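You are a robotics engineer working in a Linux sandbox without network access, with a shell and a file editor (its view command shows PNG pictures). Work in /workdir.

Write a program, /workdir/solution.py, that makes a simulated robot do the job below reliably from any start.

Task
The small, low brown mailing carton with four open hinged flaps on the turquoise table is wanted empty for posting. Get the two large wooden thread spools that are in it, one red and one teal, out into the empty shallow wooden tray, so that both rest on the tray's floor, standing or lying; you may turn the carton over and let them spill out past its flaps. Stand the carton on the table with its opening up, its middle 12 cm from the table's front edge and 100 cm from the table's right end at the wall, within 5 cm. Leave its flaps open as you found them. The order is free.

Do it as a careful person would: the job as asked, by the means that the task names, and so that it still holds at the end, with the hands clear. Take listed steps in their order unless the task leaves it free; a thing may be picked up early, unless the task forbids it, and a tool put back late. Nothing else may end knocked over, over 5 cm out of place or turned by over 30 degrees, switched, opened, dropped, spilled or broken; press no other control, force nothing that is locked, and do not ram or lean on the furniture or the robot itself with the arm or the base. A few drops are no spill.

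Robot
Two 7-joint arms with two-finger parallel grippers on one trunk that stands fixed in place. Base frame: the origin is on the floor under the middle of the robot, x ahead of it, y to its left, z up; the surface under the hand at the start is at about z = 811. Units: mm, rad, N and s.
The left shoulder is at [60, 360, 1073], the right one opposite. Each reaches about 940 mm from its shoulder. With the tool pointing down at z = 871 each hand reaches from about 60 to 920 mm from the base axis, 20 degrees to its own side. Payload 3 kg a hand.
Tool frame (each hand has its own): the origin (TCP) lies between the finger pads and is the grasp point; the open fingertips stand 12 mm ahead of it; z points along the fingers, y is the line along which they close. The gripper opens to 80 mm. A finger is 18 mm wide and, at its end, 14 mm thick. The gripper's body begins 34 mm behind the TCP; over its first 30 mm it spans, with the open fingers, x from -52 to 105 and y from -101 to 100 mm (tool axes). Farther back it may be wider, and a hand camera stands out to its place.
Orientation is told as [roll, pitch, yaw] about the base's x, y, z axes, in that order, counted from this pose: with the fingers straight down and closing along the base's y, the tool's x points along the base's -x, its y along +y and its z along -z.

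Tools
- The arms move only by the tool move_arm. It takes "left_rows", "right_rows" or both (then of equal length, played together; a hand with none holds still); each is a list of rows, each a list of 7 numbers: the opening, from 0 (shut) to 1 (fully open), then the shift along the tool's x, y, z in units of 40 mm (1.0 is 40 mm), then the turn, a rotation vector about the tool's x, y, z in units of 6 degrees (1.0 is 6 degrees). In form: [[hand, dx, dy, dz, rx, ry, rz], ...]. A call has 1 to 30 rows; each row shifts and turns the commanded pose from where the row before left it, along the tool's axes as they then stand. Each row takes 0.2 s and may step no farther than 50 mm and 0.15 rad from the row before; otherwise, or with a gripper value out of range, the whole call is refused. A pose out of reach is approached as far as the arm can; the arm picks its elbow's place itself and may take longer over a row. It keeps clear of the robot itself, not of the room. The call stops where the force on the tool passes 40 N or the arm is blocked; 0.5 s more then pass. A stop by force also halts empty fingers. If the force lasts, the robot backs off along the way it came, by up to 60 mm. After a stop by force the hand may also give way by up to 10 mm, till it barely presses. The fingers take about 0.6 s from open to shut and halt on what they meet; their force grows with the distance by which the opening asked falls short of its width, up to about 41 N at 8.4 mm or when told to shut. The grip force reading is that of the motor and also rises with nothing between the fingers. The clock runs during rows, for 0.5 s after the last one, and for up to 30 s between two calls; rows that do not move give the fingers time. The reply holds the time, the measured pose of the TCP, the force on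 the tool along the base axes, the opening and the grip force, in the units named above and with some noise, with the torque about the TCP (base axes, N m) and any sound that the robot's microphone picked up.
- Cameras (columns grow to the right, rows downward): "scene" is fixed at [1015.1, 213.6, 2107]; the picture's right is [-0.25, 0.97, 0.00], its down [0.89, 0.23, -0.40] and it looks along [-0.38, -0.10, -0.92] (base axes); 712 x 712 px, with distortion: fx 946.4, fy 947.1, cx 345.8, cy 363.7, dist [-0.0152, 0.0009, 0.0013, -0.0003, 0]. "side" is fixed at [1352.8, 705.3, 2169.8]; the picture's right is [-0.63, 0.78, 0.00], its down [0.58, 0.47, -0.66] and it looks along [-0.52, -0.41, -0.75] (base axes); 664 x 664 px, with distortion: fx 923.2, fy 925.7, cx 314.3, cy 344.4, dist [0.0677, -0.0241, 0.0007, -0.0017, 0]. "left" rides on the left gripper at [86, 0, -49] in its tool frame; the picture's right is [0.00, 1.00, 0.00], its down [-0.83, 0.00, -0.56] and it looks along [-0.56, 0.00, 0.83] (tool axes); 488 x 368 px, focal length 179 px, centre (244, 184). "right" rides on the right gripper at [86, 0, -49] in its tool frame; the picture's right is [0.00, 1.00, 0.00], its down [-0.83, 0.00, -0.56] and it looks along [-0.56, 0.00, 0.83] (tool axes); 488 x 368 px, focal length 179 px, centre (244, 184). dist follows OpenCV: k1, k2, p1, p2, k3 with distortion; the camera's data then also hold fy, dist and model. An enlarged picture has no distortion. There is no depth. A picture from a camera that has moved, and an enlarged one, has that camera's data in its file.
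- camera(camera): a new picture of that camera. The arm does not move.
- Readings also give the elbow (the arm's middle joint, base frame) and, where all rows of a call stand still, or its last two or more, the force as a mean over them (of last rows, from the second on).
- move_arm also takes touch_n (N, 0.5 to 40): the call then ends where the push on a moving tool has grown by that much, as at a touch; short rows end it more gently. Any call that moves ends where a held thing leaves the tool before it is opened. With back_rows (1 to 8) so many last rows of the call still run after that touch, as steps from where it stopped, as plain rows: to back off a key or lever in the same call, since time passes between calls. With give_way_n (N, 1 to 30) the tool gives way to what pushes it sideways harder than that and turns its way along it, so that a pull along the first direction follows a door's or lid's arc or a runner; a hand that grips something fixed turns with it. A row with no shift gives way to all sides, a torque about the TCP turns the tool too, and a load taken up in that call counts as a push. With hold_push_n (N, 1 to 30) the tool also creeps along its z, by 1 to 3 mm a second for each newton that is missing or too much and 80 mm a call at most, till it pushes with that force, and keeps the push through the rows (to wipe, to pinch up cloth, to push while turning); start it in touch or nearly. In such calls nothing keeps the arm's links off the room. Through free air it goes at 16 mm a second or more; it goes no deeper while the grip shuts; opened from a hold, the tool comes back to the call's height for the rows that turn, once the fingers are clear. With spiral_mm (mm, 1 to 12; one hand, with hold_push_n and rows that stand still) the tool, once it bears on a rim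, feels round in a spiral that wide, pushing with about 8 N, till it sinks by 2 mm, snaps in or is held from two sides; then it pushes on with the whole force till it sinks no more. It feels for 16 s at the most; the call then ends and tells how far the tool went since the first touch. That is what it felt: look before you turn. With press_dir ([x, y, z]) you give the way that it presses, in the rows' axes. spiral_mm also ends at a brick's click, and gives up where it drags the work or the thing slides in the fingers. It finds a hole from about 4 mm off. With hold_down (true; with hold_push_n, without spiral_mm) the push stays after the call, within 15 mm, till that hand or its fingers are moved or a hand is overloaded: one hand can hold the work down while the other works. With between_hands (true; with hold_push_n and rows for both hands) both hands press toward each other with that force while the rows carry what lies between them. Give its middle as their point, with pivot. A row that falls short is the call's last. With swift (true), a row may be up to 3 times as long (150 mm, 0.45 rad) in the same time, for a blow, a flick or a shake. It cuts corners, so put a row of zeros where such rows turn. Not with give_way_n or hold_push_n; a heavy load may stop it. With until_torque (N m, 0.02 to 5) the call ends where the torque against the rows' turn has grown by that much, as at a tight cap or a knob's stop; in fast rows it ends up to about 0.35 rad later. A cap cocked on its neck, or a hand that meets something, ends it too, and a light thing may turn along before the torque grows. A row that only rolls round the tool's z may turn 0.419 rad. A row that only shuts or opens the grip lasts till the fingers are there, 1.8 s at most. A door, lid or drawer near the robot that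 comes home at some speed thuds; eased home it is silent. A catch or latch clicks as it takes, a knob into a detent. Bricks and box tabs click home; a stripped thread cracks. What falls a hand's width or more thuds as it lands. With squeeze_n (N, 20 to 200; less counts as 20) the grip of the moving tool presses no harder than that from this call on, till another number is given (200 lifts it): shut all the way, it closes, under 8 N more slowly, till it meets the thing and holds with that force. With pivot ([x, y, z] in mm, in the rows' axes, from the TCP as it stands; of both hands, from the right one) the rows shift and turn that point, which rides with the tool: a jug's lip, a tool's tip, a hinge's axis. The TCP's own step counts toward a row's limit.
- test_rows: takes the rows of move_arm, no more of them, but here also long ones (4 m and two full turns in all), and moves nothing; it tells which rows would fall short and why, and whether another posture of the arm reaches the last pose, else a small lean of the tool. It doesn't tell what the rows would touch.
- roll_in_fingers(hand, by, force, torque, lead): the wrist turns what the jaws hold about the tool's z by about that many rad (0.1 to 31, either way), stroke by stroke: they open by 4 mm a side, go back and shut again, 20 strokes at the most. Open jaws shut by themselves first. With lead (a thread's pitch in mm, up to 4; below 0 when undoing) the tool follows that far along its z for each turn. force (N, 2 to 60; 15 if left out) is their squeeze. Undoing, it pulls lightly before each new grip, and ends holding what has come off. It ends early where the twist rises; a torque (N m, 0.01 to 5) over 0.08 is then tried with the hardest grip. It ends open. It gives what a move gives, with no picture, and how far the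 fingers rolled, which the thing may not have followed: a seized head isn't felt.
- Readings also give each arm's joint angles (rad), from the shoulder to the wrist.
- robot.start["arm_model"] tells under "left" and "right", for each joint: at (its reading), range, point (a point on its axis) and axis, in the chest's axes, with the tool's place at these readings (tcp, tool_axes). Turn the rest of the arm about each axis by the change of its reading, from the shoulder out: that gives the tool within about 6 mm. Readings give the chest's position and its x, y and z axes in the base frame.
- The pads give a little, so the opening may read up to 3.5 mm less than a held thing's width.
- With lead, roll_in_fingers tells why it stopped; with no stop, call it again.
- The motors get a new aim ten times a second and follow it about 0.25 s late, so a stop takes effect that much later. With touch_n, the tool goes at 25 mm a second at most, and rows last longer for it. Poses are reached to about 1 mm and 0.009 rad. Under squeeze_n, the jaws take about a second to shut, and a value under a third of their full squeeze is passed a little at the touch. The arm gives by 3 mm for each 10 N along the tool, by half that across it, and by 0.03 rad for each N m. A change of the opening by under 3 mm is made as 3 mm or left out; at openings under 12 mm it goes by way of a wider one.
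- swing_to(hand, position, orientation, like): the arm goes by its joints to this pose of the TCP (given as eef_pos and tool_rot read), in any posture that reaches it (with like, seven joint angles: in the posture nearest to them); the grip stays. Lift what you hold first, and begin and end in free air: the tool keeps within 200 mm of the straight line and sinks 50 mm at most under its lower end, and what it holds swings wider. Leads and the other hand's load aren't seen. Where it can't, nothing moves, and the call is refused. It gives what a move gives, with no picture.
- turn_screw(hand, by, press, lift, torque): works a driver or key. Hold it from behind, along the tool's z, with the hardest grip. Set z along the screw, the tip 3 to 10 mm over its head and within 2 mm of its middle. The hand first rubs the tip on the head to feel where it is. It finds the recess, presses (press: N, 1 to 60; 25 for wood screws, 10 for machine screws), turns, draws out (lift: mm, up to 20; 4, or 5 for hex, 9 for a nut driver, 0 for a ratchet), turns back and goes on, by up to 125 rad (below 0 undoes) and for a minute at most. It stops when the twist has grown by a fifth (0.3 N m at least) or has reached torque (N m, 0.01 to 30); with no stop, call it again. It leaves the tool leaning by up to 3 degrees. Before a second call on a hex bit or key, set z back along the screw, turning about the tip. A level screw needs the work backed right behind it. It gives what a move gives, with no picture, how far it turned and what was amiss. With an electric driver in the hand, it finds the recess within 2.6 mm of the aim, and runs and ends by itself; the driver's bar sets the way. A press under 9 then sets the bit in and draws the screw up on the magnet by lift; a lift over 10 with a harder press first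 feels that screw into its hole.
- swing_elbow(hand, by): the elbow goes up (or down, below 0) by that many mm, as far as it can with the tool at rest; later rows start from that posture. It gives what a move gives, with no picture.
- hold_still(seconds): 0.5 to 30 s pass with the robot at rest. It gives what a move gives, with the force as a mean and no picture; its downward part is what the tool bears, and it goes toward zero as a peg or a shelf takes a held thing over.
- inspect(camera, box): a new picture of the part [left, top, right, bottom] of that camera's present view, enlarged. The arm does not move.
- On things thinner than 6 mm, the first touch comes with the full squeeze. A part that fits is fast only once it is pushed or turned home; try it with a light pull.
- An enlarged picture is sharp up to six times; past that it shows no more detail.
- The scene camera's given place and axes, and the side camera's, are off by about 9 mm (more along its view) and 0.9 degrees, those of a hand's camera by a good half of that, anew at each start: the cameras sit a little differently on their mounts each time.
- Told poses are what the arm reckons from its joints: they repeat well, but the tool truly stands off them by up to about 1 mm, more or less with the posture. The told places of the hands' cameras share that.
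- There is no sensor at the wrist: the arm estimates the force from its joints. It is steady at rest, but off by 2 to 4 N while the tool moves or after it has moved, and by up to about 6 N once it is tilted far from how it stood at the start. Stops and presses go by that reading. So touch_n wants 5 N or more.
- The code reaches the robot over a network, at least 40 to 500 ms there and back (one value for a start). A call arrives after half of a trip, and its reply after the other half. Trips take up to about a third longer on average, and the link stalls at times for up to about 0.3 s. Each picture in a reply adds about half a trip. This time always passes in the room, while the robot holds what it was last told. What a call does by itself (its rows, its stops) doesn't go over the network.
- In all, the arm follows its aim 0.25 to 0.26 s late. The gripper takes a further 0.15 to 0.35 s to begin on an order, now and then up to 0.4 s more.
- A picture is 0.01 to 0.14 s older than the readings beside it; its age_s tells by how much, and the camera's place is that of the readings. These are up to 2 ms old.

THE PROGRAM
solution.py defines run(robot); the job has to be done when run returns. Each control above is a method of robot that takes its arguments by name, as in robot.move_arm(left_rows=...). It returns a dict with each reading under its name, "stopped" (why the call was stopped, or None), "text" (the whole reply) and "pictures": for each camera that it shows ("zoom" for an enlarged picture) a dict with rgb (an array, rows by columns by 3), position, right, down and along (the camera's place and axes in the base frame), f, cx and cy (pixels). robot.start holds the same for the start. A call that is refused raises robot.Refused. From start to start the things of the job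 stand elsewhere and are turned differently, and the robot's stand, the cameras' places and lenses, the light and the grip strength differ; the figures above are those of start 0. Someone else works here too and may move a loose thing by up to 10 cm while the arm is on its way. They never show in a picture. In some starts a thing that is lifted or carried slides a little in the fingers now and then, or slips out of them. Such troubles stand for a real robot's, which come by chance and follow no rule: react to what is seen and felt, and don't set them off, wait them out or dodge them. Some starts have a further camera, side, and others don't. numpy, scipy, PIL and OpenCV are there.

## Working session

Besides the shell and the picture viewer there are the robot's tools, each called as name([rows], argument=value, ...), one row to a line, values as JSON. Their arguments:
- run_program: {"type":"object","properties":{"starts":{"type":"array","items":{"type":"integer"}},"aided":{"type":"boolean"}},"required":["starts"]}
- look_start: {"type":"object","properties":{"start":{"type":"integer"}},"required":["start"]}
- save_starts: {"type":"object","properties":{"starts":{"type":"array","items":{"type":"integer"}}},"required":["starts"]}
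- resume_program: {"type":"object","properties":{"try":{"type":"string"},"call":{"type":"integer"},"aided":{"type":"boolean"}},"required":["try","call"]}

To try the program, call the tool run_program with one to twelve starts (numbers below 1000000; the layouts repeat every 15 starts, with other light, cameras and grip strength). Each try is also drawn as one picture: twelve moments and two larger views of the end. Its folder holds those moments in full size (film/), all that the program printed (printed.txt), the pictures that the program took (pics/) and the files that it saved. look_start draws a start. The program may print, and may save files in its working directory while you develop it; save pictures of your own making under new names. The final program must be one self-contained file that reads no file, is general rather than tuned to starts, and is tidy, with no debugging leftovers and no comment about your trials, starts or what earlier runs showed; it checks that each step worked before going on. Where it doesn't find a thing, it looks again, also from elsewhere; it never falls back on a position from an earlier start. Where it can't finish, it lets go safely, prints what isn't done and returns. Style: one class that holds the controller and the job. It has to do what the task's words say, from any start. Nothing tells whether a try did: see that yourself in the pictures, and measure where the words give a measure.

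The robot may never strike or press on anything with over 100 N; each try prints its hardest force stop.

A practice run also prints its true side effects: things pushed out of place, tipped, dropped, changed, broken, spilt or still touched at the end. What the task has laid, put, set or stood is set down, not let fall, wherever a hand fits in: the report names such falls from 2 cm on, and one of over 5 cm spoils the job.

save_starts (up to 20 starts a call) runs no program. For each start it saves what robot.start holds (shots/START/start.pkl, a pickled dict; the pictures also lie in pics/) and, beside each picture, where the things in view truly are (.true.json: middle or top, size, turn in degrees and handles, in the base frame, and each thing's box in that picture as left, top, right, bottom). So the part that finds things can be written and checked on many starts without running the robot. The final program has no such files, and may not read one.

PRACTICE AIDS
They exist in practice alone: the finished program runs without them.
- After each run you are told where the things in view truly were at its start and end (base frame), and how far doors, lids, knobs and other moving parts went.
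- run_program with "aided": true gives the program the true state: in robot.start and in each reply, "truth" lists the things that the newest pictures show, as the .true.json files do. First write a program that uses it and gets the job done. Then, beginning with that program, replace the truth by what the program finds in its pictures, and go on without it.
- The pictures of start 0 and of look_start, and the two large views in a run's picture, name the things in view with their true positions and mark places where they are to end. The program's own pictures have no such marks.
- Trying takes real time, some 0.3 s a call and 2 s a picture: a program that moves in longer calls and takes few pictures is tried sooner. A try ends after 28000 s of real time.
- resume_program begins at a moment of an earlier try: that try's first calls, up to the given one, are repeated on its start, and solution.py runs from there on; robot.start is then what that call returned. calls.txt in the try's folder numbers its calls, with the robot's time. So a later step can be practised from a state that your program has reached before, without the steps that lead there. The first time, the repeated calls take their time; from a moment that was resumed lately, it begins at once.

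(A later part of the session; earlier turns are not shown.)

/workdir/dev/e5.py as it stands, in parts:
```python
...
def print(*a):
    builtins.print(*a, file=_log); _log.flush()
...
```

```bash
cd /workdir && cat src/a_geo.py
```

```text
"""Empty the mailing carton's two spools into the tray and stand the carton at its place.

The right arm does the work, guided by its hand camera. Lengths are in mm. Angles are in
degrees, poses on the table are [x, y, heading], and a solid is (centre, axes, half sizes).
"""
from types import SimpleNamespace

import cv2
import numpy as np
from scipy import ndimage
from scipy.spatial.transform import Rotation

UP = np.array([0.0, 0.0, 1.0])
TABLE_Z = 811.0
FROM_EDGE, FROM_END = 120.0, 1000.0     # where the carton's middle is wanted
BARE_DEPTH = 268.0                      # the strip of table in front of the sewing things
CLUTTER_HEIGHT = 300.0
CLEAR_Z = TABLE_Z + 198.0               # safely above the flaps

SPOOL_RADIUS, SPOOL_HALF = 19.0, 28.0
CARTON_HALF, CARTON_HEIGHT, CARD = (85.0, 120.0), 96.0, 4.0     # its x points at the low flap
HINGE_HEIGHT, FLAP_LENGTH = (98.0, 93.0), 83.0
USUAL_FLAPS = (165.0, 110.0, 110.0, 110.0)
TRAY_HALF, TRAY_HEIGHT, TRAY_WALL, TRAY_FLOOR = (110.0, 140.0), 50.0, 7.0, 5.0


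def unit(v):
    return v / np.maximum(np.linalg.norm(v, axis=-1, keepdims=True), 1e-9)


def dot(a, b):
    return (a * b).sum(-1)


def wrap(angle, low=-180.0):
    return (angle - low) % 360.0 + low


def heading(angle):
    a = np.radians(angle)
    return np.stack([np.cos(a), np.sin(a), 0.0 * a], -1)


def spin(angle):
    """Rotation about the vertical."""
    x = heading(angle)
    return np.stack([x, np.cross(UP, x), np.broadcast_to(UP, x.shape)], -1)


def tool_axes(yaw, side_lean=0.0, pitch=0.0):
    """Fingers down, turned by yaw and then leant about the tool's x and y."""
    lean = np.stack(np.broadcast_arrays(side_lean, pitch), -1)
    return spin(yaw) @ np.diag([-1.0, 1, -1]) @ Rotation.from_euler('XY', lean, degrees=True).as_matrix()


def tool_angles(axes):
    """The inverse of tool_axes, with the yaw inside the span that the wrist can turn through."""
    yaw, side_lean, pitch = Rotation.from_matrix(np.diag([-1.0, 1, -1]) @ axes).as_euler('ZXY', degrees=True)
    return np.array([wrap(-yaw, -100.0), side_lean, pitch])


def foot(pose):
    return np.array([pose[0], pose[1], TABLE_Z])


def in_frame(pose, point):
    return (point - foot(pose)) @ spin(pose[2])


def open_box(pose, half, height, wall, floor):
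    """A floor and four walls."""
    solids = [(foot(pose) + UP * floor / 2, spin(pose[2]), np.array([*half, floor / 2]))]
    for k in range(4):
        axes = spin(pose[2] + 90 * k)
        solids.append((foot(pose) + axes @ [half[k % 2] - wall / 2, 0, height / 2], axes,
                       np.array([wall / 2, half[1 - k % 2], height / 2])))
    return solids


def tray_solids(tray):
    return open_box(tray, TRAY_HALF, TRAY_HEIGHT, TRAY_WALL, TRAY_FLOOR)


def flap_solid(carton, k):
    """The axes run from the hinge to the tip, along the hinge, and through the card."""
    out, along, _ = spin(carton[2] + 90 * k).T
    angle = np.radians(carton[3 + k])
    rise = UP * np.sin(angle) - out * np.cos(angle)
    hinge = foot(carton) + out * CARTON_HALF[k % 2] + UP * HINGE_HEIGHT[k % 2]
    return (hinge + rise * FLAP_LENGTH / 2, np.column_stack([rise, along, np.cross(rise, along)]),
            np.array([FLAP_LENGTH / 2, CARTON_HALF[1 - k % 2] - 2, CARD / 2]))


def carton_solids(carton):
    """carton is its pose followed by the four flaps' angles."""
    return open_box(carton, CARTON_HALF, CARTON_HEIGHT, CARD, CARD) + [flap_solid(carton, k) for k in range(4)]


def funnel_solids(carton):
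    """The carton for a hand that enters it: walls and flaps are filled out from behind."""
    floor, *plates = carton_solids(carton)
    behind = [[25.0, 0, 0]] * 4 + [[0, 0, -25.0]] * 4
    return [floor] + [(centre + axes @ b, axes, half + np.abs(b)) for (centre, axes, half), b in zip(plates, behind)]


def solid_distance(points, solids):
    flat = np.ascontiguousarray(points.reshape(-1, 3).T, np.float32)
    nearest = np.full(flat.shape[1], 1e9, np.float32)
    for centre, axes, half in solids:
        over = np.abs(np.float32(axes.T) @ flat - np.float32(centre @ axes)[:, None]) - np.float32(half)[:, None]
        depth = np.minimum(over.max(0), 0)
        np.maximum(over, 0, out=over)
        np.minimum(nearest, np.sqrt((over * over).sum(0)) + depth, out=nearest)
    return nearest.reshape(points.shape[:-1])


def spool_distance(points, spool):
    offset = points - spool.centre
    along = offset @ spool.axis
    side = np.sqrt(np.maximum(np.einsum('...i,...i', offset, offset) - along ** 2, 0)) - SPOOL_RADIUS
    end = np.abs(along) - SPOOL_HALF
    return np.hypot(np.maximum(side, 0), np.maximum(end, 0)) + np.minimum(np.maximum(side, end), 0)


def loft(sections, step):
    """Points on the edges of a stack of polygons."""
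    rings = np.array(sections, float)
    starts = np.vstack([*rings, *rings[:-1]])
    ends = np.vstack([*np.roll(rings, 1, 1), *rings[1:]])
    points = [np.linspace(a, b, int(np.linalg.norm(b - a) / step) + 2) for a, b in zip(starts, ends)]
    return np.unique(np.round(np.vstack(points), 1), axis=0)


def hand_outline():
    """Points on the shut hand (tool axes), and which way each goes as it opens."""
    def block(x0, x1, y0, y1, z):
        return [(x0, y0, z), (x1, y0, z), (x1, y1, z), (x0, y1, z)]

    def lozenge(middle, end, y, z):
        side = [(end, -y, z), (middle, -30, z), (middle, 30, z), (end, y, z)]
        return side + [(-a, -b, c) for a, b, c in side]

    finger = loft([block(-9, 9, 0, 14, 12), block(-9, 9, 0, 15, -6), block(-10.5, 10.5, 5, 26, -27)], 8)
    body = np.vstack([
        loft([lozenge(17, 17, 92, -34), lozenge(20, 19, 101, -44)], 9),
        loft([lozenge(20, 19, 101, -52), lozenge(26, 20, 101, -75), lozenge(32, 20, 101, -100)], 12),
        loft([lozenge(44, 22, 95, -110), lozenge(44, 22, 95, -135)], 18),
        loft([block(-52, -20, -17, 17, -44), block(-52, -20, -17, 17, -82)], 10),
        loft([[(98, y, -45), (112, y, -65), (92, y, -79), (77, y, -58)] for y in (-13, 13)], 8),
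        np.linspace((85, 0, -63), (30, 0, -87), 8),
        loft([46 * heading(np.arange(0, 360, 30)) + z * UP for z in (-107, -230)], 20)])
    sides = np.repeat([1, -1, 0], [len(finger), len(finger), len(body)])
    return np.vstack([finger, finger * [1, -1, 1], body]), sides


HAND_POINTS, HAND_SIDES = hand_outline()
```

```bash
cd /workdir && cat src/b_plan.py
```

```text
SHOULDER = np.array([60.0, -360.0, 1073.0])
WRIST_BACK, WRIST_OFFSET, WRIST_RADIUS, WRIST_REACH = 207.0, 88.0, 62.0, 708.0
WRIST_TURN = (-112.0, 202.0)
TIP = 12.0                              # the fingertips, ahead of the TCP
FLAP_OPENING = 44.0


def wrist(position, axes):
    """For each tool pose: the wrist's centre, how far it is past any limit, and past the arm's length."""
    flange = position - WRIST_BACK * axes[..., 2]
    inward = np.einsum('...i,...ij->...j', SHOULDER - flange, axes) * [1, 1, 0]
    centre = flange + WRIST_OFFSET * np.einsum('...ij,...j->...i', axes, unit(inward))
    turn = wrap(np.degrees(np.arctan2(inward[..., 1], inward[..., 0])), -135.0)
    stretch = np.maximum(np.linalg.norm(centre - SHOULDER, axis=-1) - WRIST_REACH, 0)
    return centre, np.maximum(stretch, np.maximum(WRIST_TURN[0] - turn, turn - WRIST_TURN[1])), stretch


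def distance(points, solids, spools):
    return np.min([solid_distance(points, solids)] + [spool_distance(points, s) for s in spools], axis=0)


def hand_gaps(position, axes, opening, way, solids, spools, passes=1):
    """Distances from things of n hands, as they stand and as they travel along their ways."""
    points = position[:, None] + HAND_POINTS @ axes.transpose(0, 2, 1)
    points += (HAND_SIDES * opening[:, None] / 2)[..., None] * axes[:, None, :, 1]
    points = np.concatenate([points, wrist(position, axes)[0][:, None]], 1).astype(np.float32)
    radius = np.r_[np.zeros(len(HAND_POINTS)), WRIST_RADIUS]
    share = np.arange(points.shape[1]) * 0.618 % 1
    shares = [0 * share] + [((share + k) / passes) ** 2 for k in range(passes)]
    return np.hstack([distance(points + np.float32(s[:, None] * way[:, None]), solids, spools) - radius for s in shares])


def optimise(build, room, ranges, enough, rng):
    """Search for a plan by damped least squares from many random beginnings.

    build(parameters) gives n plans, each with flaws (to be kept small) and a fault (to be
    nil); room(plans, passes) gives their gaps, which are to be at least enough.
    Returns the faultless plans, best first, each with its least gap.
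    """
    low, high = np.array(ranges, float).T

    def plans_at(phases):
        return build(low + (high - low) * (1 + np.sin(phases)) / 2)

    def residuals(phases):
        flat, parts = phases.reshape(-1, len(low)), []
        for i in range(0, len(flat), 50):
            plans = plans_at(flat[i:i + 50])
            parts.append(np.column_stack([np.maximum(enough - room(plans, 1), 0) ** 2 / 4, plans.flaws, 20 * plans.fault]))
        return np.vstack(parts).reshape(*phases.shape[:-1], -1)

    crowd = np.arcsin(rng.uniform(-0.98, 0.98, (12000, len(low))))
    crowd = crowd[np.argsort(plans_at(crowd).fault, kind='stable')[:1000]]
    errors, identity = residuals(crowd), np.eye(len(low))
    for generation in range(18):
        keep = np.argsort(dot(errors, errors))[:max(int(60 * 0.8 ** generation), 6)]
        crowd, errors = crowd[keep], errors[keep]
        slopes = (residuals(crowd[:, None] + 0.004 * identity) - errors[:, None]) / 0.004
        normal, push = slopes @ slopes.transpose(0, 2, 1), slopes @ errors[..., None]
        scale = dot(errors, errors)[:, None, None] * identity + 1e-6 * identity
        steps = np.stack([-gain * np.linalg.solve(normal + damping * scale, push)[..., 0]
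                          for gain, damping in ((1.7, 0.5), (1.5, 3), (1.3, 20), (1, 200))], 1)
        trials = np.concatenate([crowd[:, None], crowd[:, None] + steps], 1)
        results = np.concatenate([errors[:, None], residuals(trials[:, 1:])], 1)
        best = np.arange(len(crowd)), dot(results, results).argmin(1)
        crowd, errors = trials[best], results[best]
    plans = plans_at(crowd)
    plans.gap, plans.cost = room(plans, 12).min(1), dot(errors, errors)
    plans.cost += np.maximum(enough - plans.gap, 0) ** 4 / 8
    return [SimpleNamespace(**{name: value[i] for name, value in vars(plans).items()})
            for i in np.argsort(plans.cost) if plans.fault[i] < 1]


def way_out(axes, share, rise):
    """Away from the work: straight up (share 0), back along the fingers (1), or in between."""
    way = UP * (1 - share[:, None]) - axes[..., 2] * share[:, None]
    return way * rise / way[:, 2:]


def half_height(spool):
    return SPOOL_HALF * abs(spool.axis[2]) + SPOOL_RADIUS * np.hypot(*spool.axis[:2])


def plan_grasp(spool, others, solids, rng):
    """Pinch a spool across its side or, where it lies, by its two ends."""
    upward = unit(UP - spool.axis * spool.axis[2])

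    def build(p):
        yaw, side_lean, pitch, slide, pad, offset, opening, share = p.T
        axes = tool_axes(yaw, side_lean, pitch)
        closing, ahead = axes[..., 1], axes[..., 2]
        skew = np.degrees(np.arcsin(np.minimum(np.abs(closing @ spool.axis), 1)))
        by_ends = skew > 50
        skew = np.where(by_ends, 90 - skew, skew)
        slope = np.tan(np.radians(skew))
        play = np.maximum(np.where(by_ends, 11 - SPOOL_HALF * slope, SPOOL_HALF - 3 - SPOOL_RADIUS * slope), 0)
        line = spool.centre + (slide * play)[:, None] * np.where(by_ends[:, None], upward, spool.axis)
        position = line + offset[:, None] * closing - pad[:, None] * ahead
        way = way_out(axes, share, CLEAR_Z - spool.centre[2] + half_height(spool))
        off_middle = np.linalg.norm(np.cross(spool.centre - position, closing), axis=1)
        return SimpleNamespace(
            position=position, axes=axes, opening=opening, way=way,
            flaws=np.column_stack([off_middle / 10, (pad + 3) / 5, skew / 10, offset / 8, side_lean / 25, pitch / 20,
                                   (opening - 80) / 30]),
            fault=np.maximum(skew - np.where(by_ends, 18, 33), 0) + wrist(position, axes)[1] + wrist(position + way, axes)[1])

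    def room(plans, passes):
        return hand_gaps(plans.position, plans.axes, plans.opening, plans.way, solids, [spool, *others], passes)

    ranges = [(-90, 250), (-40, 40), (-35, 45), (-1, 1), (-6, 6), (-16, 16), (50, 80), (0, 1)]
    return optimise(build, room, ranges, 8.0, rng)


def plan_rake(spool, drag, others, solids, rng):
    """Set one fingertip on top of a spool, so as to draw it along by drag."""
    flat = unit(spool.axis * [1, 1, 0])
    top = spool.centre + UP * half_height(spool)
    lead = 22 * flat * (flat @ unit(drag)) if abs(spool.axis[2]) < 0.7 else 12 * unit(drag)

    def build(p):
        yaw, side_lean, pitch, finger, along, opening, share = p.T
        axes = tool_axes(yaw, side_lean, pitch)
        side = np.where(finger > 0, 1.0, -1.0)
        across = side * (opening / 2 + 7) - 7 * np.sign(axes[:, 2, 1])
        tip = np.column_stack([-9 * np.tanh(axes[:, 2, 0] * 12), across, np.full(len(p), TIP)])
        position = top + along[:, None] * lead - np.einsum('nij,nj->ni', axes, tip)
        way = way_out(axes, share, CLEAR_Z + 20 - top[2])
        return SimpleNamespace(
            position=position, axes=axes, opening=opening, way=way,
            flaws=np.column_stack([side_lean / 30, pitch / 20, along + 0.5]),
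            fault=wrist(position, axes)[1] + wrist(position + way, axes)[1] + wrist(position + drag, axes)[1])

    def room(plans, passes):
        hand = plans.position, plans.axes, plans.opening
        return np.hstack([
            hand_gaps(hand[0] + 9 * UP, *hand[1:], plans.way, solids, [spool, *others], passes),
            hand_gaps(*hand, np.tile(drag, (len(plans.way), 1)), solids, others, passes)])

    ranges = [(-90, 250), (-50, 50), (-35, 45), (-1, 1), (-1, 1), (0, 80), (0, 1)]
    return optimise(build, room, ranges, 7.0, rng)


def edge_points(solids, step):
    """Points along the twelve edges of each solid, with the edges' directions and solids."""
    points, directions, owners = [], [], []
    for index, (centre, axes, half) in enumerate(solids):
        for k in range(3):
            count = int(2 * half[k] / step)
            line = centre + np.outer((np.arange(count) + 0.5) * 2 / max(count, 1) - 1, half[k] * axes[:, k])
            for a, b in ((-1, -1), (-1, 1), (1, -1), (1, 1)):
                points.append(line + a * half[k - 1] * axes[:, k - 1] + b * half[k - 2] * axes[:, k - 2])
                directions.append(np.tile(axes[:, k], (count, 1)))
                owners += [index] * count
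    return np.vstack(points), np.vstack(directions), np.array(owners)


def plan_slide(carton, goal, solids, spools, least_x):
    """Poses that take the carton to the goal over the table, with a detour where it needs room."""
    start = carton[:3]
    goal = np.array([*goal[:2], start[2] + wrap(goal[2] - start[2])])
    outline = in_frame(carton, edge_points(carton_solids(carton), 12)[0])
    options = []
    for detour in np.array([(x, y, 0) for x in range(0, -61, -15) for y in (0, 25, 50, 90)], float):
        corners = [start, start + detour, goal + detour, goal]
        legs = [np.linspace(a, b, int(np.ceil(np.linalg.norm((b - a) * [1, 1, 3]) / 14)) + 1)[1:]
                for a, b in zip(corners, corners[1:])]
        path = np.vstack([start, *legs])
        gaps = np.array([distance(foot(p) + outline @ spin(p[2]).T, solids, spools).min() for p in path])
        if gaps.min() >= min(8, gaps[0] - 1, gaps[-1] - 1) and path[:, 0].min() >= min(least_x, start[0]):
            options.append(path)
    return min(options, key=len, default=None)


def carried(path, position, axes):
    """The poses of a hand that goes along with the carton."""
    turns = spin(path[:, 2] - path[0, 2])
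    return np.array([foot(p) for p in path]) + turns @ (position - foot(path[0])), turns @ axes


def plan_flap_grips(carton, path, solids, spools):
    """Ways of holding an upright flap from above all along the path, best first."""
    plans = []
    for k in range(4):
        centre, frame, half = flap_solid(carton, k)
        rise, along, _ = frame.T
        if rise[2] < 0.6:
            continue
        for flip, shift, pitch in np.array(np.meshgrid([-1, 1], [-50, 0, 50], [-25, 0, 25])).reshape(3, -1).T:
            axes = np.column_stack([flip * along, flip * np.cross(along, rise), -rise])
            axes = axes @ Rotation.from_euler('y', pitch, degrees=True).as_matrix()
            position = centre + (half[0] - 14) * rise + shift * along
            positions, frames = carried(path, position, axes)
            ways = 70 * carried(path, position, frame)[1][..., 0]
            opening = np.full(len(path), FLAP_OPENING)
            yaws = [tool_angles(f)[0] for f in frames]
            if np.ptp(yaws) > 200 or (wrist(positions, frames)[1] + wrist(positions + ways, frames)[1]).any():
                continue
            own = hand_gaps(positions[:1], frames[:1], opening[:1], ways[:1], carton_solids(carton), [], 4).min()
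            other = hand_gaps(positions[::2], frames[::2], opening[::2], ways[::2], solids, spools).min()
            if own > 6 and other > 0:
                plans.append(SimpleNamespace(
                    position=position, axes=axes, opening=FLAP_OPENING, way=ways[0], flap=k,
                    cost=abs(shift) / 50 + abs(pitch) / 25 + max(20 - other, 0) / 8))
    return sorted(plans, key=lambda plan: plan.cost)


def plan_setting(held, tray, others, solids, rng):
    """Where and how to set down what the hand holds (held: the spool in the tool's axes)."""
    def build(p):
        x, y, yaw = p.T
        axes = spin(yaw) @ held.level
        centre = foot(tray) + np.column_stack([x, y, np.full(len(p), TRAY_FLOOR + held.height)]) @ spin(tray[2]).T
        position = centre - axes @ held.centre
        way = np.tile((CLEAR_Z - TABLE_Z - TRAY_FLOOR) * UP, (len(p), 1))
        near = [np.maximum(85 - np.linalg.norm(centre - s.centre, axis=1), 0) / 4 for s in others]
        return SimpleNamespace(
            position=position, axes=axes, opening=np.full(len(p), 64.0), way=way, centre=centre,
            flaws=np.column_stack([x / 40, y / 60, wrap(yaw - held.yaw) / 45, *near]),
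            fault=wrist(position, axes)[1] + wrist(position + way, axes)[1])

    def room(plans, passes):
        column = plans.centre[:, None] + np.linspace(0, 1, 12)[:, None] * plans.way[:, None]
        walls = [s for s in solids if s[0][2] + s[2][2] > TABLE_Z + 20]
        return np.hstack([hand_gaps(plans.position, plans.axes, plans.opening, plans.way, walls, others, passes),
                          distance(column, walls, others) - SPOOL_HALF])

    reach = np.array(TRAY_HALF) - TRAY_WALL - 45
    return optimise(build, room, [(-reach[0], reach[0]), (-reach[1], reach[1]), (-90, 250)], 14.0, rng)
```

```bash
cd /workdir && cat src/d_job.py && cat src/x_aided.py && cat src/x_t1.py && cat src/x_t2.py && cat dev/ev.py
```

```text
class Job:
    def __init__(self, robot):
        self.robot = robot
        self.reading = robot.start
        self.opening = {hand: min(robot.start[hand + '_width'], 80.0) for hand in ('left', 'right')}
        self.rng = np.random.default_rng(0)
        self.edge = self.end = self.tray = self.carton = None
        self.spools = []

    # Moving

    def pose(self, hand='right'):
        turn = Rotation.from_euler('xyz', self.reading[hand + '_tool_rot']).as_matrix()
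        return np.array(self.reading[hand + '_eef_pos'], float), turn @ tool_axes(0.0)

    def rows(self, poses, hand='right'):
        poses = [self.pose(hand), *poses]
        return [[self.opening[hand] / 80, *map(float, (b - a) @ old / 40),
                 *map(float, Rotation.from_matrix(old.T @ new).as_rotvec(degrees=True) / 6)]
                for (a, old), (b, new) in zip(poses, poses[1:])]

    def line(self, start, position, axes, step=45.0):
        """Poses from start on a straight line, turning the way round that the wrist can go."""
        first, last = tool_angles(start[1]), tool_angles(axes)
        count = int(np.ceil(max(np.linalg.norm(position - start[0]) / step, np.abs(last - first).sum() / 8, 1)))
        return [(start[0] + (position - start[0]) * s, tool_axes(*(first + (last - first) * s)))
                for s in np.arange(1, count + 1) / count]

    def follow(self, poses, hand='right', **options):
        """Go through the poses, one row each. Returns whether the way was gone to its end."""
        for i in range(0, len(poses), 30):
            self.reading = self.robot.move_arm(**{hand + '_rows': self.rows(poses[i:i + 30], hand)}, **options)
            if self.reading['stopped']:
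                return False
        return np.linalg.norm(self.pose(hand)[0] - poses[-1][0]) < 8

    def move(self, position, axes=None, step=45.0, hand='right', **options):
        start = self.pose(hand)
        return self.follow(self.line(start, position, start[1] if axes is None else axes, step), hand, **options)

    def route(self, position, axes):
        """A line through the free air above the things, drawn in where it would leave the arm's reach."""
        poses = self.line(self.pose(), position, axes, 40)
        inward = [unit((SHOULDER - p) * [1, 1, 0]) * np.maximum(wrist(p, a)[2], 0) * 1.1 for p, a in poses]
        return [(p + shift, a) for (p, a), shift in zip(poses, inward)]

    def grip(self, opening):
        """Set the jaws and return the width that they come to."""
        self.opening['right'] = float(opening)
        self.follow([self.pose()])
        return self.reading['right_width']

    def reachable(self, poses):
        return 'every row is in reach' in self.robot.test_rows(right_rows=self.rows(poses))['text']

    # The room

    def surroundings(self):
        """The things behind the bare strip of the table, and the tray."""
        clutter = np.array([self.edge + BARE_DEPTH + 250, 0, TABLE_Z]), np.eye(3), np.array([250, 1500, CLUTTER_HEIGHT])
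        return [clutter, *tray_solids(self.tray)]

    def table(self):
        return np.array([self.edge + 500, 0, TABLE_Z - 100]), np.eye(3), np.array([500, 1500, 100])

    def in_carton(self, spool):
        return (np.abs(in_frame(self.carton, spool.centre)) < [*CARTON_HALF, CARTON_HEIGHT]).all()

    def in_tray(self, spool):
        return (np.abs(in_frame(self.tray, spool.centre)) < [*TRAY_HALF, TRAY_FLOOR + SPOOL_HALF + 8]).all()

    def obstacles(self, spool):
        carton = funnel_solids(self.carton) if self.in_carton(spool) else carton_solids(self.carton)
        return [self.table(), *self.surroundings(), *carton]

    def first_reachable(self, plans, least_gap):
        for plan in [plan for plan in plans if plan.gap >= least_gap][:3]:
            above = plan.position + plan.way, plan.axes
            if self.reachable(self.route(*above)[1::2] + [above] + self.line(above, plan.position, plan.axes)):
                return plan
        return None

    # The steps

    def approach(self, plan, last):
        """Come along the plan's way till last mm are left."""
        self.opening['right'] = float(plan.opening)
        return (self.follow(self.route(plan.position + plan.way, plan.axes))
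                and self.move(plan.position + last * unit(plan.way), plan.axes, 25))

    def pick(self, spool, plan):
        if not self.approach(plan, 45):
            return False
        if not self.still_there(spool):
            self.move(plan.position + plan.way, plan.axes)
            return False
        if self.move(plan.position, plan.axes, touch_n=7) and self.grip(0) > 25:
            return self.move(plan.position + plan.way, plan.axes, 25) and self.reading['right_width'] > 25
        self.grip(plan.opening)
        self.move(plan.position + plan.way, plan.axes)
        return False

    def held(self, spool, plan):
        """How the spool lies in the jaws, which turn it square to themselves."""
        axis, centre = spool.axis @ plan.axes, (spool.centre - plan.position) @ plan.axes
        axis = unit(axis * ([0, 1, 0] if abs(axis[1]) > 0.77 else [1, 0, 1]))
        standing = abs(axis[2]) > 0.7
        down = np.sign(axis[2]) * axis if standing else unit(UP - axis * axis[2])
        pitch = np.clip(np.degrees(np.arctan2(-down[0], down[2])), -40, 40) if standing or abs(axis[0]) > 0.5 else 20.0
        return SimpleNamespace(centre=centre * [1, 0, 1], level=tool_axes(0.0, 0.0, pitch), yaw=tool_angles(plan.axes)[0],
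                               height=SPOOL_HALF if standing else SPOOL_RADIUS)

    def set_down(self, held, others):
        solids = [*self.surroundings(), *carton_solids(self.carton)]
        plan = self.first_reachable(plan_setting(held, self.tray, others, solids, self.rng), 6)
        if not self.follow(self.route(plan.position + plan.way, plan.axes)) or not self.move(plan.position + 25 * UP, plan.axes):
            self.grip(80)
            self.move(self.pose()[0] * [1, 1, 0] + (CLEAR_Z + 30) * UP)
            return False
        self.move(plan.position - 12 * UP, plan.axes, touch_n=5)
        self.grip(plan.opening)
        return self.move(plan.position + plan.way, plan.axes)

    def slide_carton(self, goal):
        outside = [s for s in self.spools if not self.in_carton(s)]
        path = plan_slide(self.carton, goal, self.surroundings(), outside, self.edge + 55)
        if path is None:
            return False
        for plan in plan_flap_grips(self.carton, path, self.surroundings(), outside)[:6]:
            above = plan.position + plan.way, plan.axes
            along = list(zip(*carried(path, plan.position, plan.axes)))
            if self.reachable([*self.route(*above)[2::3], above, *along[::max(len(along) // 12, 1)], along[-1]]):
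                break
        else:
            return False
        self.note('flap', plan.flap, tool_angles(plan.axes), plan.cost, len(path))
        self.approach(plan, 45)
        done = self.move(plan.position, plan.axes, touch_n=7) and self.grip(0) > 1.5 and self.follow(along[1:])
        self.grip(plan.opening)
        position, axes = self.pose()
        self.move(position + axes @ (plan.way @ plan.axes))
        return done
np.set_printoptions(precision=1, suppress=True, linewidth=200)
_log = open('log.txt', 'w')


def named(reply, name):
    return [t for t in reply.get('truth', []) if t['name'] == name]


class Aided(Job):
    seen = None

    def note(self, *a):
        print(*a, file=_log, flush=True)

    def follow(self, poses, hand='right', **options):
        ok = super().follow(poses, hand, **options)
        p, R = self.pose(hand)
        r = self.reading
        self.note('  go', hand[0], p, tool_angles(R), 'err', p - poses[-1][0], 'w', r[hand + '_width'], 'F', r[hand + '_contact_force'], 't', r['clock'],
                  (r['stopped'] or '')[:90], 'THUD' if 'thud' in r['text'] else '')
        if not ok and not r['stopped']: self.note('      SHORT', [l for l in r['text'].split('\n') if 'joint' in l or not l.startswith(('left', 'right', 'chest', 'clock'))])
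        s = self.state(r)
        if s != self.seen: self.note('      truth', s)
        self.seen = s
        return ok

    def reachable(self, poses):
        text = self.robot.test_rows(right_rows=self.rows(poses))['text']
        if 'every row is in reach' not in text: self.note('      TEST', len(poses), text[:600])
        return 'every row is in reach' in text

    def state(self, r):
        out = [t['centre'] + [t['yaw'], t['tilt']] for t in named(r, 'large wooden thread spool')]
        out += ['C'] + [t['centre'] + [t['yaw'], t['tilt']] for t in named(r, 'mailing carton')]
        return str(out + [round(t['now']) for n in ('front', 'right', 'back', 'left') for t in named(r, 'mailing carton %s flap' % n)]).replace('.0', '')

    def look(self):
        r = self.reading
        T = named(r, 'turquoise table top')[0]['top']
        self.edge, self.end = T[0] - 350, T[1] - 700
        t = [t for t in named(r, 'wool tray') if 'top' in t][0]
        self.tray = np.array([*t['top'][:2], t['yaw'] + 90])
        c = named(r, 'mailing carton')[0]
        old = USUAL_FLAPS if self.carton is None else self.carton[3:]
        flaps = [(named(r, 'mailing carton %s flap' % n) or [{'now': o}])[0]['now'] for n, o in zip(('front', 'right', 'back', 'left'), old)]
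        self.carton = np.array([*c['centre'][:2], c['yaw'] - 90, *flaps])
        self.spools = [SimpleNamespace(centre=np.array(t['centre']), axis=UP if t['tilt'] < 45 else heading(t['yaw'] + 90.0), t=t) for t in named(r, 'large wooden thread spool')]

    def still_there(self, spool):
        self.reading = self.robot.hold_still(seconds=1.0)
        self.look()
        return any(np.linalg.norm(s.centre - spool.centre) < 2.5 for s in self.spools)

    def fetch(self):
        self.look()
        options = []
        for s in self.spools:
            if not self.in_tray(s):
                others = [o for o in self.spools if o is not s]
                plans = plan_grasp(s, others, self.obstacles(s), self.rng)
                self.note('spool', in_frame(self.carton, s.centre), s.axis, *[np.r_[p.gap, p.cost, tool_angles(p.axes)] for p in plans[:3]])
                plan = self.first_reachable(plans, 3.5)
                if plan: options.append((plan.cost, s, others, plan))
        if not options: return None
        _, s, others, plan = min(options, key=lambda o: o[0])
        self.note('PICK', s.centre, plan.position, tool_angles(plan.axes), plan.opening, plan.gap)
        if self.pick(s, plan):
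            return self.held(s, plan), others
        self.grip(80)
        return False

    def rake_test(self, mode, length=40):
        self.look()
        s = [s for s in self.spools if self.in_carton(s)][0]
        others = [o for o in self.spools if o is not s]
        local = in_frame(self.carton, s.centre)
        drag = spin(self.carton[2]) @ unit(np.array([-0.3 * local[0], -local[1], 0])) * length
        plans = plan_rake(s, drag, others, self.obstacles(s), self.rng)
        self.note('RAKE', local, s.axis, *[np.r_[p.gap, p.cost, tool_angles(p.axes), p.opening] for p in plans[:2]])
        plan = self.first_reachable(plans, 1)
        if plan is None: return False
        self.approach(plan, 40)
        self.move(plan.position + 8 * UP, plan.axes, touch_n=7)
        self.move(plan.position - 8 * UP, plan.axes, touch_n=5)
        p = self.pose()[0]
        self.note('touched at', p - plan.position)
        if mode == 'force':
            self.move(p + drag, plan.axes, 8, hold_push_n=5, press_dir=[float(v) for v in -UP @ plan.axes])
        else:
            self.move(p - mode * UP, plan.axes)
            self.move(p - mode * UP + drag, plan.axes, 8)
        p = self.pose()[0]
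        self.move(p + plan.way, plan.axes)
        self.look()
        return True
def run(robot):
    j = Aided(robot)
    j.move(np.array([330, 560, 1220.0]), tool_axes(0.0), hand='left')
    j.follow(j.route(np.array([500, -20, 1150.0]), tool_axes(0.0, 0.0, 10.0)))
    moved = 0
    for i in range(7):
        got = j.fetch()
        if got is None:
            if all(j.in_tray(s) for s in j.spools) or moved: break
            moved = 1
            j.note('HANDY', j.slide_carton([j.edge + 80, j.tray[1] + 295, j.carton[2]]))
        if got: j.set_down(*got)
        j.follow(j.route(np.array([500, -20, 1150.0]), tool_axes(tool_angles(j.pose()[1])[0], 0.0, 10.0)))
    j.look()
    across = abs(heading(j.carton[2])[1])
    j.note('GOAL', j.slide_carton([j.edge + 120 - 12 * across, j.end + 1000, j.carton[2]]), j.edge + 120, j.end + 1000)
    j.look()
    j.note('END', [j.in_tray(s) for s in j.spools], j.carton)
def run(robot):
    j = Aided(robot)
    j.follow(j.route(np.array([600, -200, 1050.0]), tool_axes(0.0, 0.0, 0.0)))
    j.look()
    # friction of the tip on the table
    j.grip(0)
    for lean in (0.0, 30.0):
        A = tool_axes(90.0, lean, 0.0)
        j.follow(j.route(np.array([640, -480, 1000.0]), A))
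        j.move(np.array([640, -480, 845.0]), A)
        j.move(np.array([640, -480, 810.0]), A, touch_n=6)
        p = j.pose()[0]
        j.move(p - 7 * UP, A)
        for sgn in (1, -1):
            for k in range(2):
                j.reading = robot.move_arm(right_rows=[[0, *map(float, np.array([0, sgn * 4., 0]) @ A / 40), 0, 0, 0]] * 3)
                j.note('drag', lean, sgn, j.pose()[0], j.reading['right_contact_force'])
        j.move(np.array([640, -480, 1000.0]), A)
    for lean, force, w in ((15., 6, 70), (30., 6, 70), (30., 6, 0), (40., 6, 60), (20., 10, 70)):
        j.follow(j.route(np.array([600, -220, 1050.0]), tool_axes(0.0, 0.0, 0.0)))
        j.look()
        s = [s for s in j.spools if j.in_tray(s)][0]
        d = np.array([0, -1.0, 0]) if s.centre[1] > -225 else np.array([0, 1.0, 0])
        A = tool_axes(0.0 if d[1] > 0 else 180.0, 0., 0.)
        A = max((A @ Rotation.from_euler('x', a, degrees=True).as_matrix() for a in (lean, -lean)), key=lambda M: -M[:, 2] @ d)
        side = -np.sign(A[:, 1] @ d)
        if s.centre[2] < 840 and w: w = min(w, 28 / np.sin(np.radians(lean)) - 14)
        tip = np.array([0, side * (w / 2 if w else -14), TIP])
        p = s.centre + UP * half_height(s) - 8 * d - A @ tip
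        j.note('TRY', lean, force, w, s.centre, s.axis, d)
        j.opening['right'] = float(w)
        j.follow(j.route(p + 120 * UP, A)); j.move(p + 8 * UP, A)
        j.move(p - 8 * UP, A, touch_n=5)
        q = j.pose()[0]
        j.note('touched at', q - p)
        j.move(q - UP * force * 0.3, A)
        j.move(q - UP * force * 0.3 + 15 * d, A, 5)
        j.move(q - UP * force * 0.3 + 35 * d, A, 5)
        j.move(q + 35 * d + 120 * UP, A)
import sys,re
for d in sys.argv[1:]:
    print('==',d)
    L=open(d+'/log.txt').read().split('\n')
    for i,l in enumerate(L):
        if l.startswith('PICK'): print('  ',l[:100])
        elif l.startswith(('HANDY','GOAL','END','RAKE','TILT','DROP')): print('  ',l[:150])
        elif l.startswith('spool'):
            m=re.findall(r'[-\d.]+',l)
            if abs(abs(float(m[0]))-28)>2 or abs(float(m[1]))>2: print('  ',l[:120])
        elif 'SHORT' in l or 'TEST' in l: print('  ',l.strip()[:200])
        elif 'stopped' in l and not ('as much as' in l and re.search(r' w 3[67]',l)) or 'THUD' in l:
            print('  ',l.strip()[:200]); print('     ',L[i+1].strip()[:150])
```

```bash
cd /workdir && ls view dev runs shots | head -120 && cat dev/e5.py && ls runs/007_start16 runs/007_start16/pics
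```

```text
dev:
cover.py
e1.py
e2.py
e3.py
e4.py
e5.py
ev.py
events.py
geo.py
lib.py
lib2.py

runs:
002_start1
003_start0
004_start0
004_start1
004_start5
005_start0
006_start10
006_start2
006_start3
006_start4
006_start6
006_start7
006_start8
006_start9
007_start16
008_start8
009_start8
010_start1
010_start2
010_start3
010_start4
010_start5
010_start6
010_start7
010_start8
011_start7
012_start7
013_start7

shots:
0
1
10
11
12
13
14
15
16
17
18
19
2
3
4
5
6
7
8
9

view:
left_a.png
right_a.png
scene_a.png
scene_b.png
scene_c.png
side_a.png
t.png
v.png
z.png
import builtins
_log = open('log.txt', 'w')
def print(*a):
    builtins.print(*a, file=_log); _log.flush()
def run(robot):
    d = D2(robot)
    d.log()
    d.go('left', [330, 560, 1220], rot())
    views = [([520, -330, 1200], 0, 15), ([520, -60, 1220], 0, 20), ([520, 150, 1200], -30, 20), ([520, 100, 1200], 70, 10), ([520, 40, 1200], 170, 10), ([520, -220, 1200], 150, 15)]
    for i, (p, yaw, tilt) in enumerate(views):
        a = np.radians(yaw)
        d.go('right', p, frame([-np.cos(a), -np.sin(a)], tilt))
        d.cam('right', 'v%d' % i)
        d.zoom('right', [110, 40, 378, 242], 'z%d' % i)
    d.saved['start'] = robot.start
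    d.save()
runs/007_start16:
calls.txt
film
film.png
log.txt
pics
printed.txt
saved.pkl
solution.py

runs/007_start16/pics:
000_left.json
000_left.png
000_right.json
000_right.png
000_scene.json
000_scene.png
000_side.json
000_side.png
004_right.json
004_right.png
005_zoom.json
005_zoom.png
007_right.json
007_right.png
008_zoom.json
008_zoom.png
011_right.json
011_right.png
012_zoom.json
012_zoom.png
014_right.json
014_right.png
015_zoom.json
015_zoom.png
018_right.json
018_right.png
019_zoom.json
019_zoom.png
022_right.json
022_right.png
023_zoom.json
023_zoom.png
```

View /workdir/start0/pics/000_scene.png

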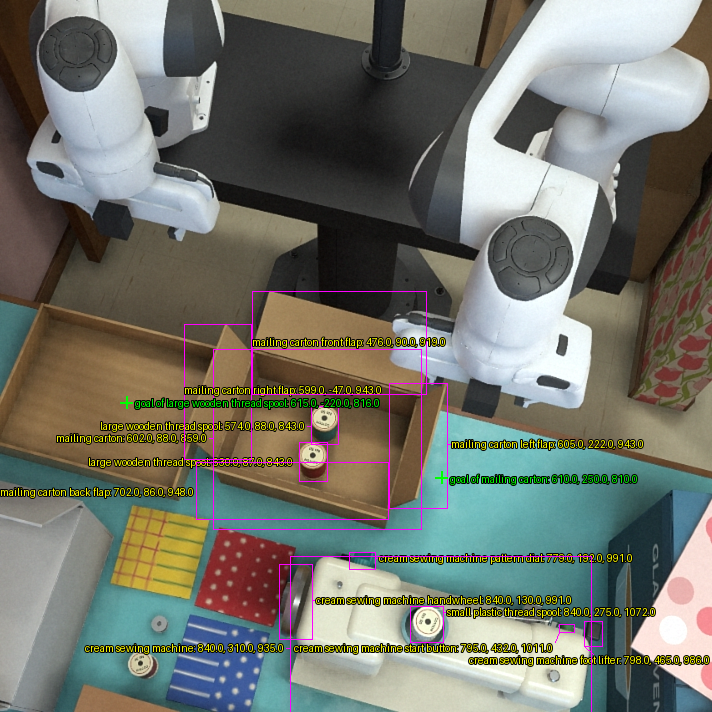

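```bash
cd /workdir && python3 -c "
import pickle,numpy as np,cv2
S=pickle.load(open('runs/007_start16/saved.pkl','rb'))
print(S.keys()); print(S['v0'].keys())
rows=[np.hstack([S['v%d'%i]['rgb'] for i in r]) for r in ((0,1,2),(3,4,5))]+[np.hstack([S['z%d'%i]['rgb'] for i in r]) for r in ((0,1,2),(3,4,5))]
cv2.imwrite('view/v.png',np.vstack(rows)[...,::-1])
for k in ('v1','z1'): print({a:b for a,b in S[k].items() if a not in('rgb','reply')})
print({a:(b if a not in ('pictures','truth','text') else '..') for a,b in S['v1']['reply'].items()})
"
```

```text
dict_keys(['v0', 'z0', 'v1', 'z1', 'v2', 'z2', 'v3', 'z3', 'v4', 'z4', 'v5', 'z5', 'start'])
dict_keys(['position', 'right', 'down', 'along', 'f', 'cx', 'cy', 'age_s', 'rgb', 'reply'])
{'position': array([ 455. ,  -59.1, 1293.3]), 'right': array([-0.0019,  1.    , -0.0037]), 'down': array([0.9709, 0.0027, 0.2395]), 'along': array([ 0.2395, -0.0031, -0.9709]), 'f': 179.2, 'cx': 244.0, 'cy': 184.0, 'age_s': 0.029}
{'position': array([ 455.1,  -59.4, 1293.4]), 'right': array([-0.0014,  1.    , -0.003 ]), 'down': array([0.9708, 0.0021, 0.2398]), 'along': array([ 0.2398, -0.0026, -0.9708]), 'f': 326.3, 'cx': 244.0, 'cy': 262.3, 'age_s': 0.019}
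{'stopped': None, 'text': '..', 'taken': '', 'truth': '..'}
```

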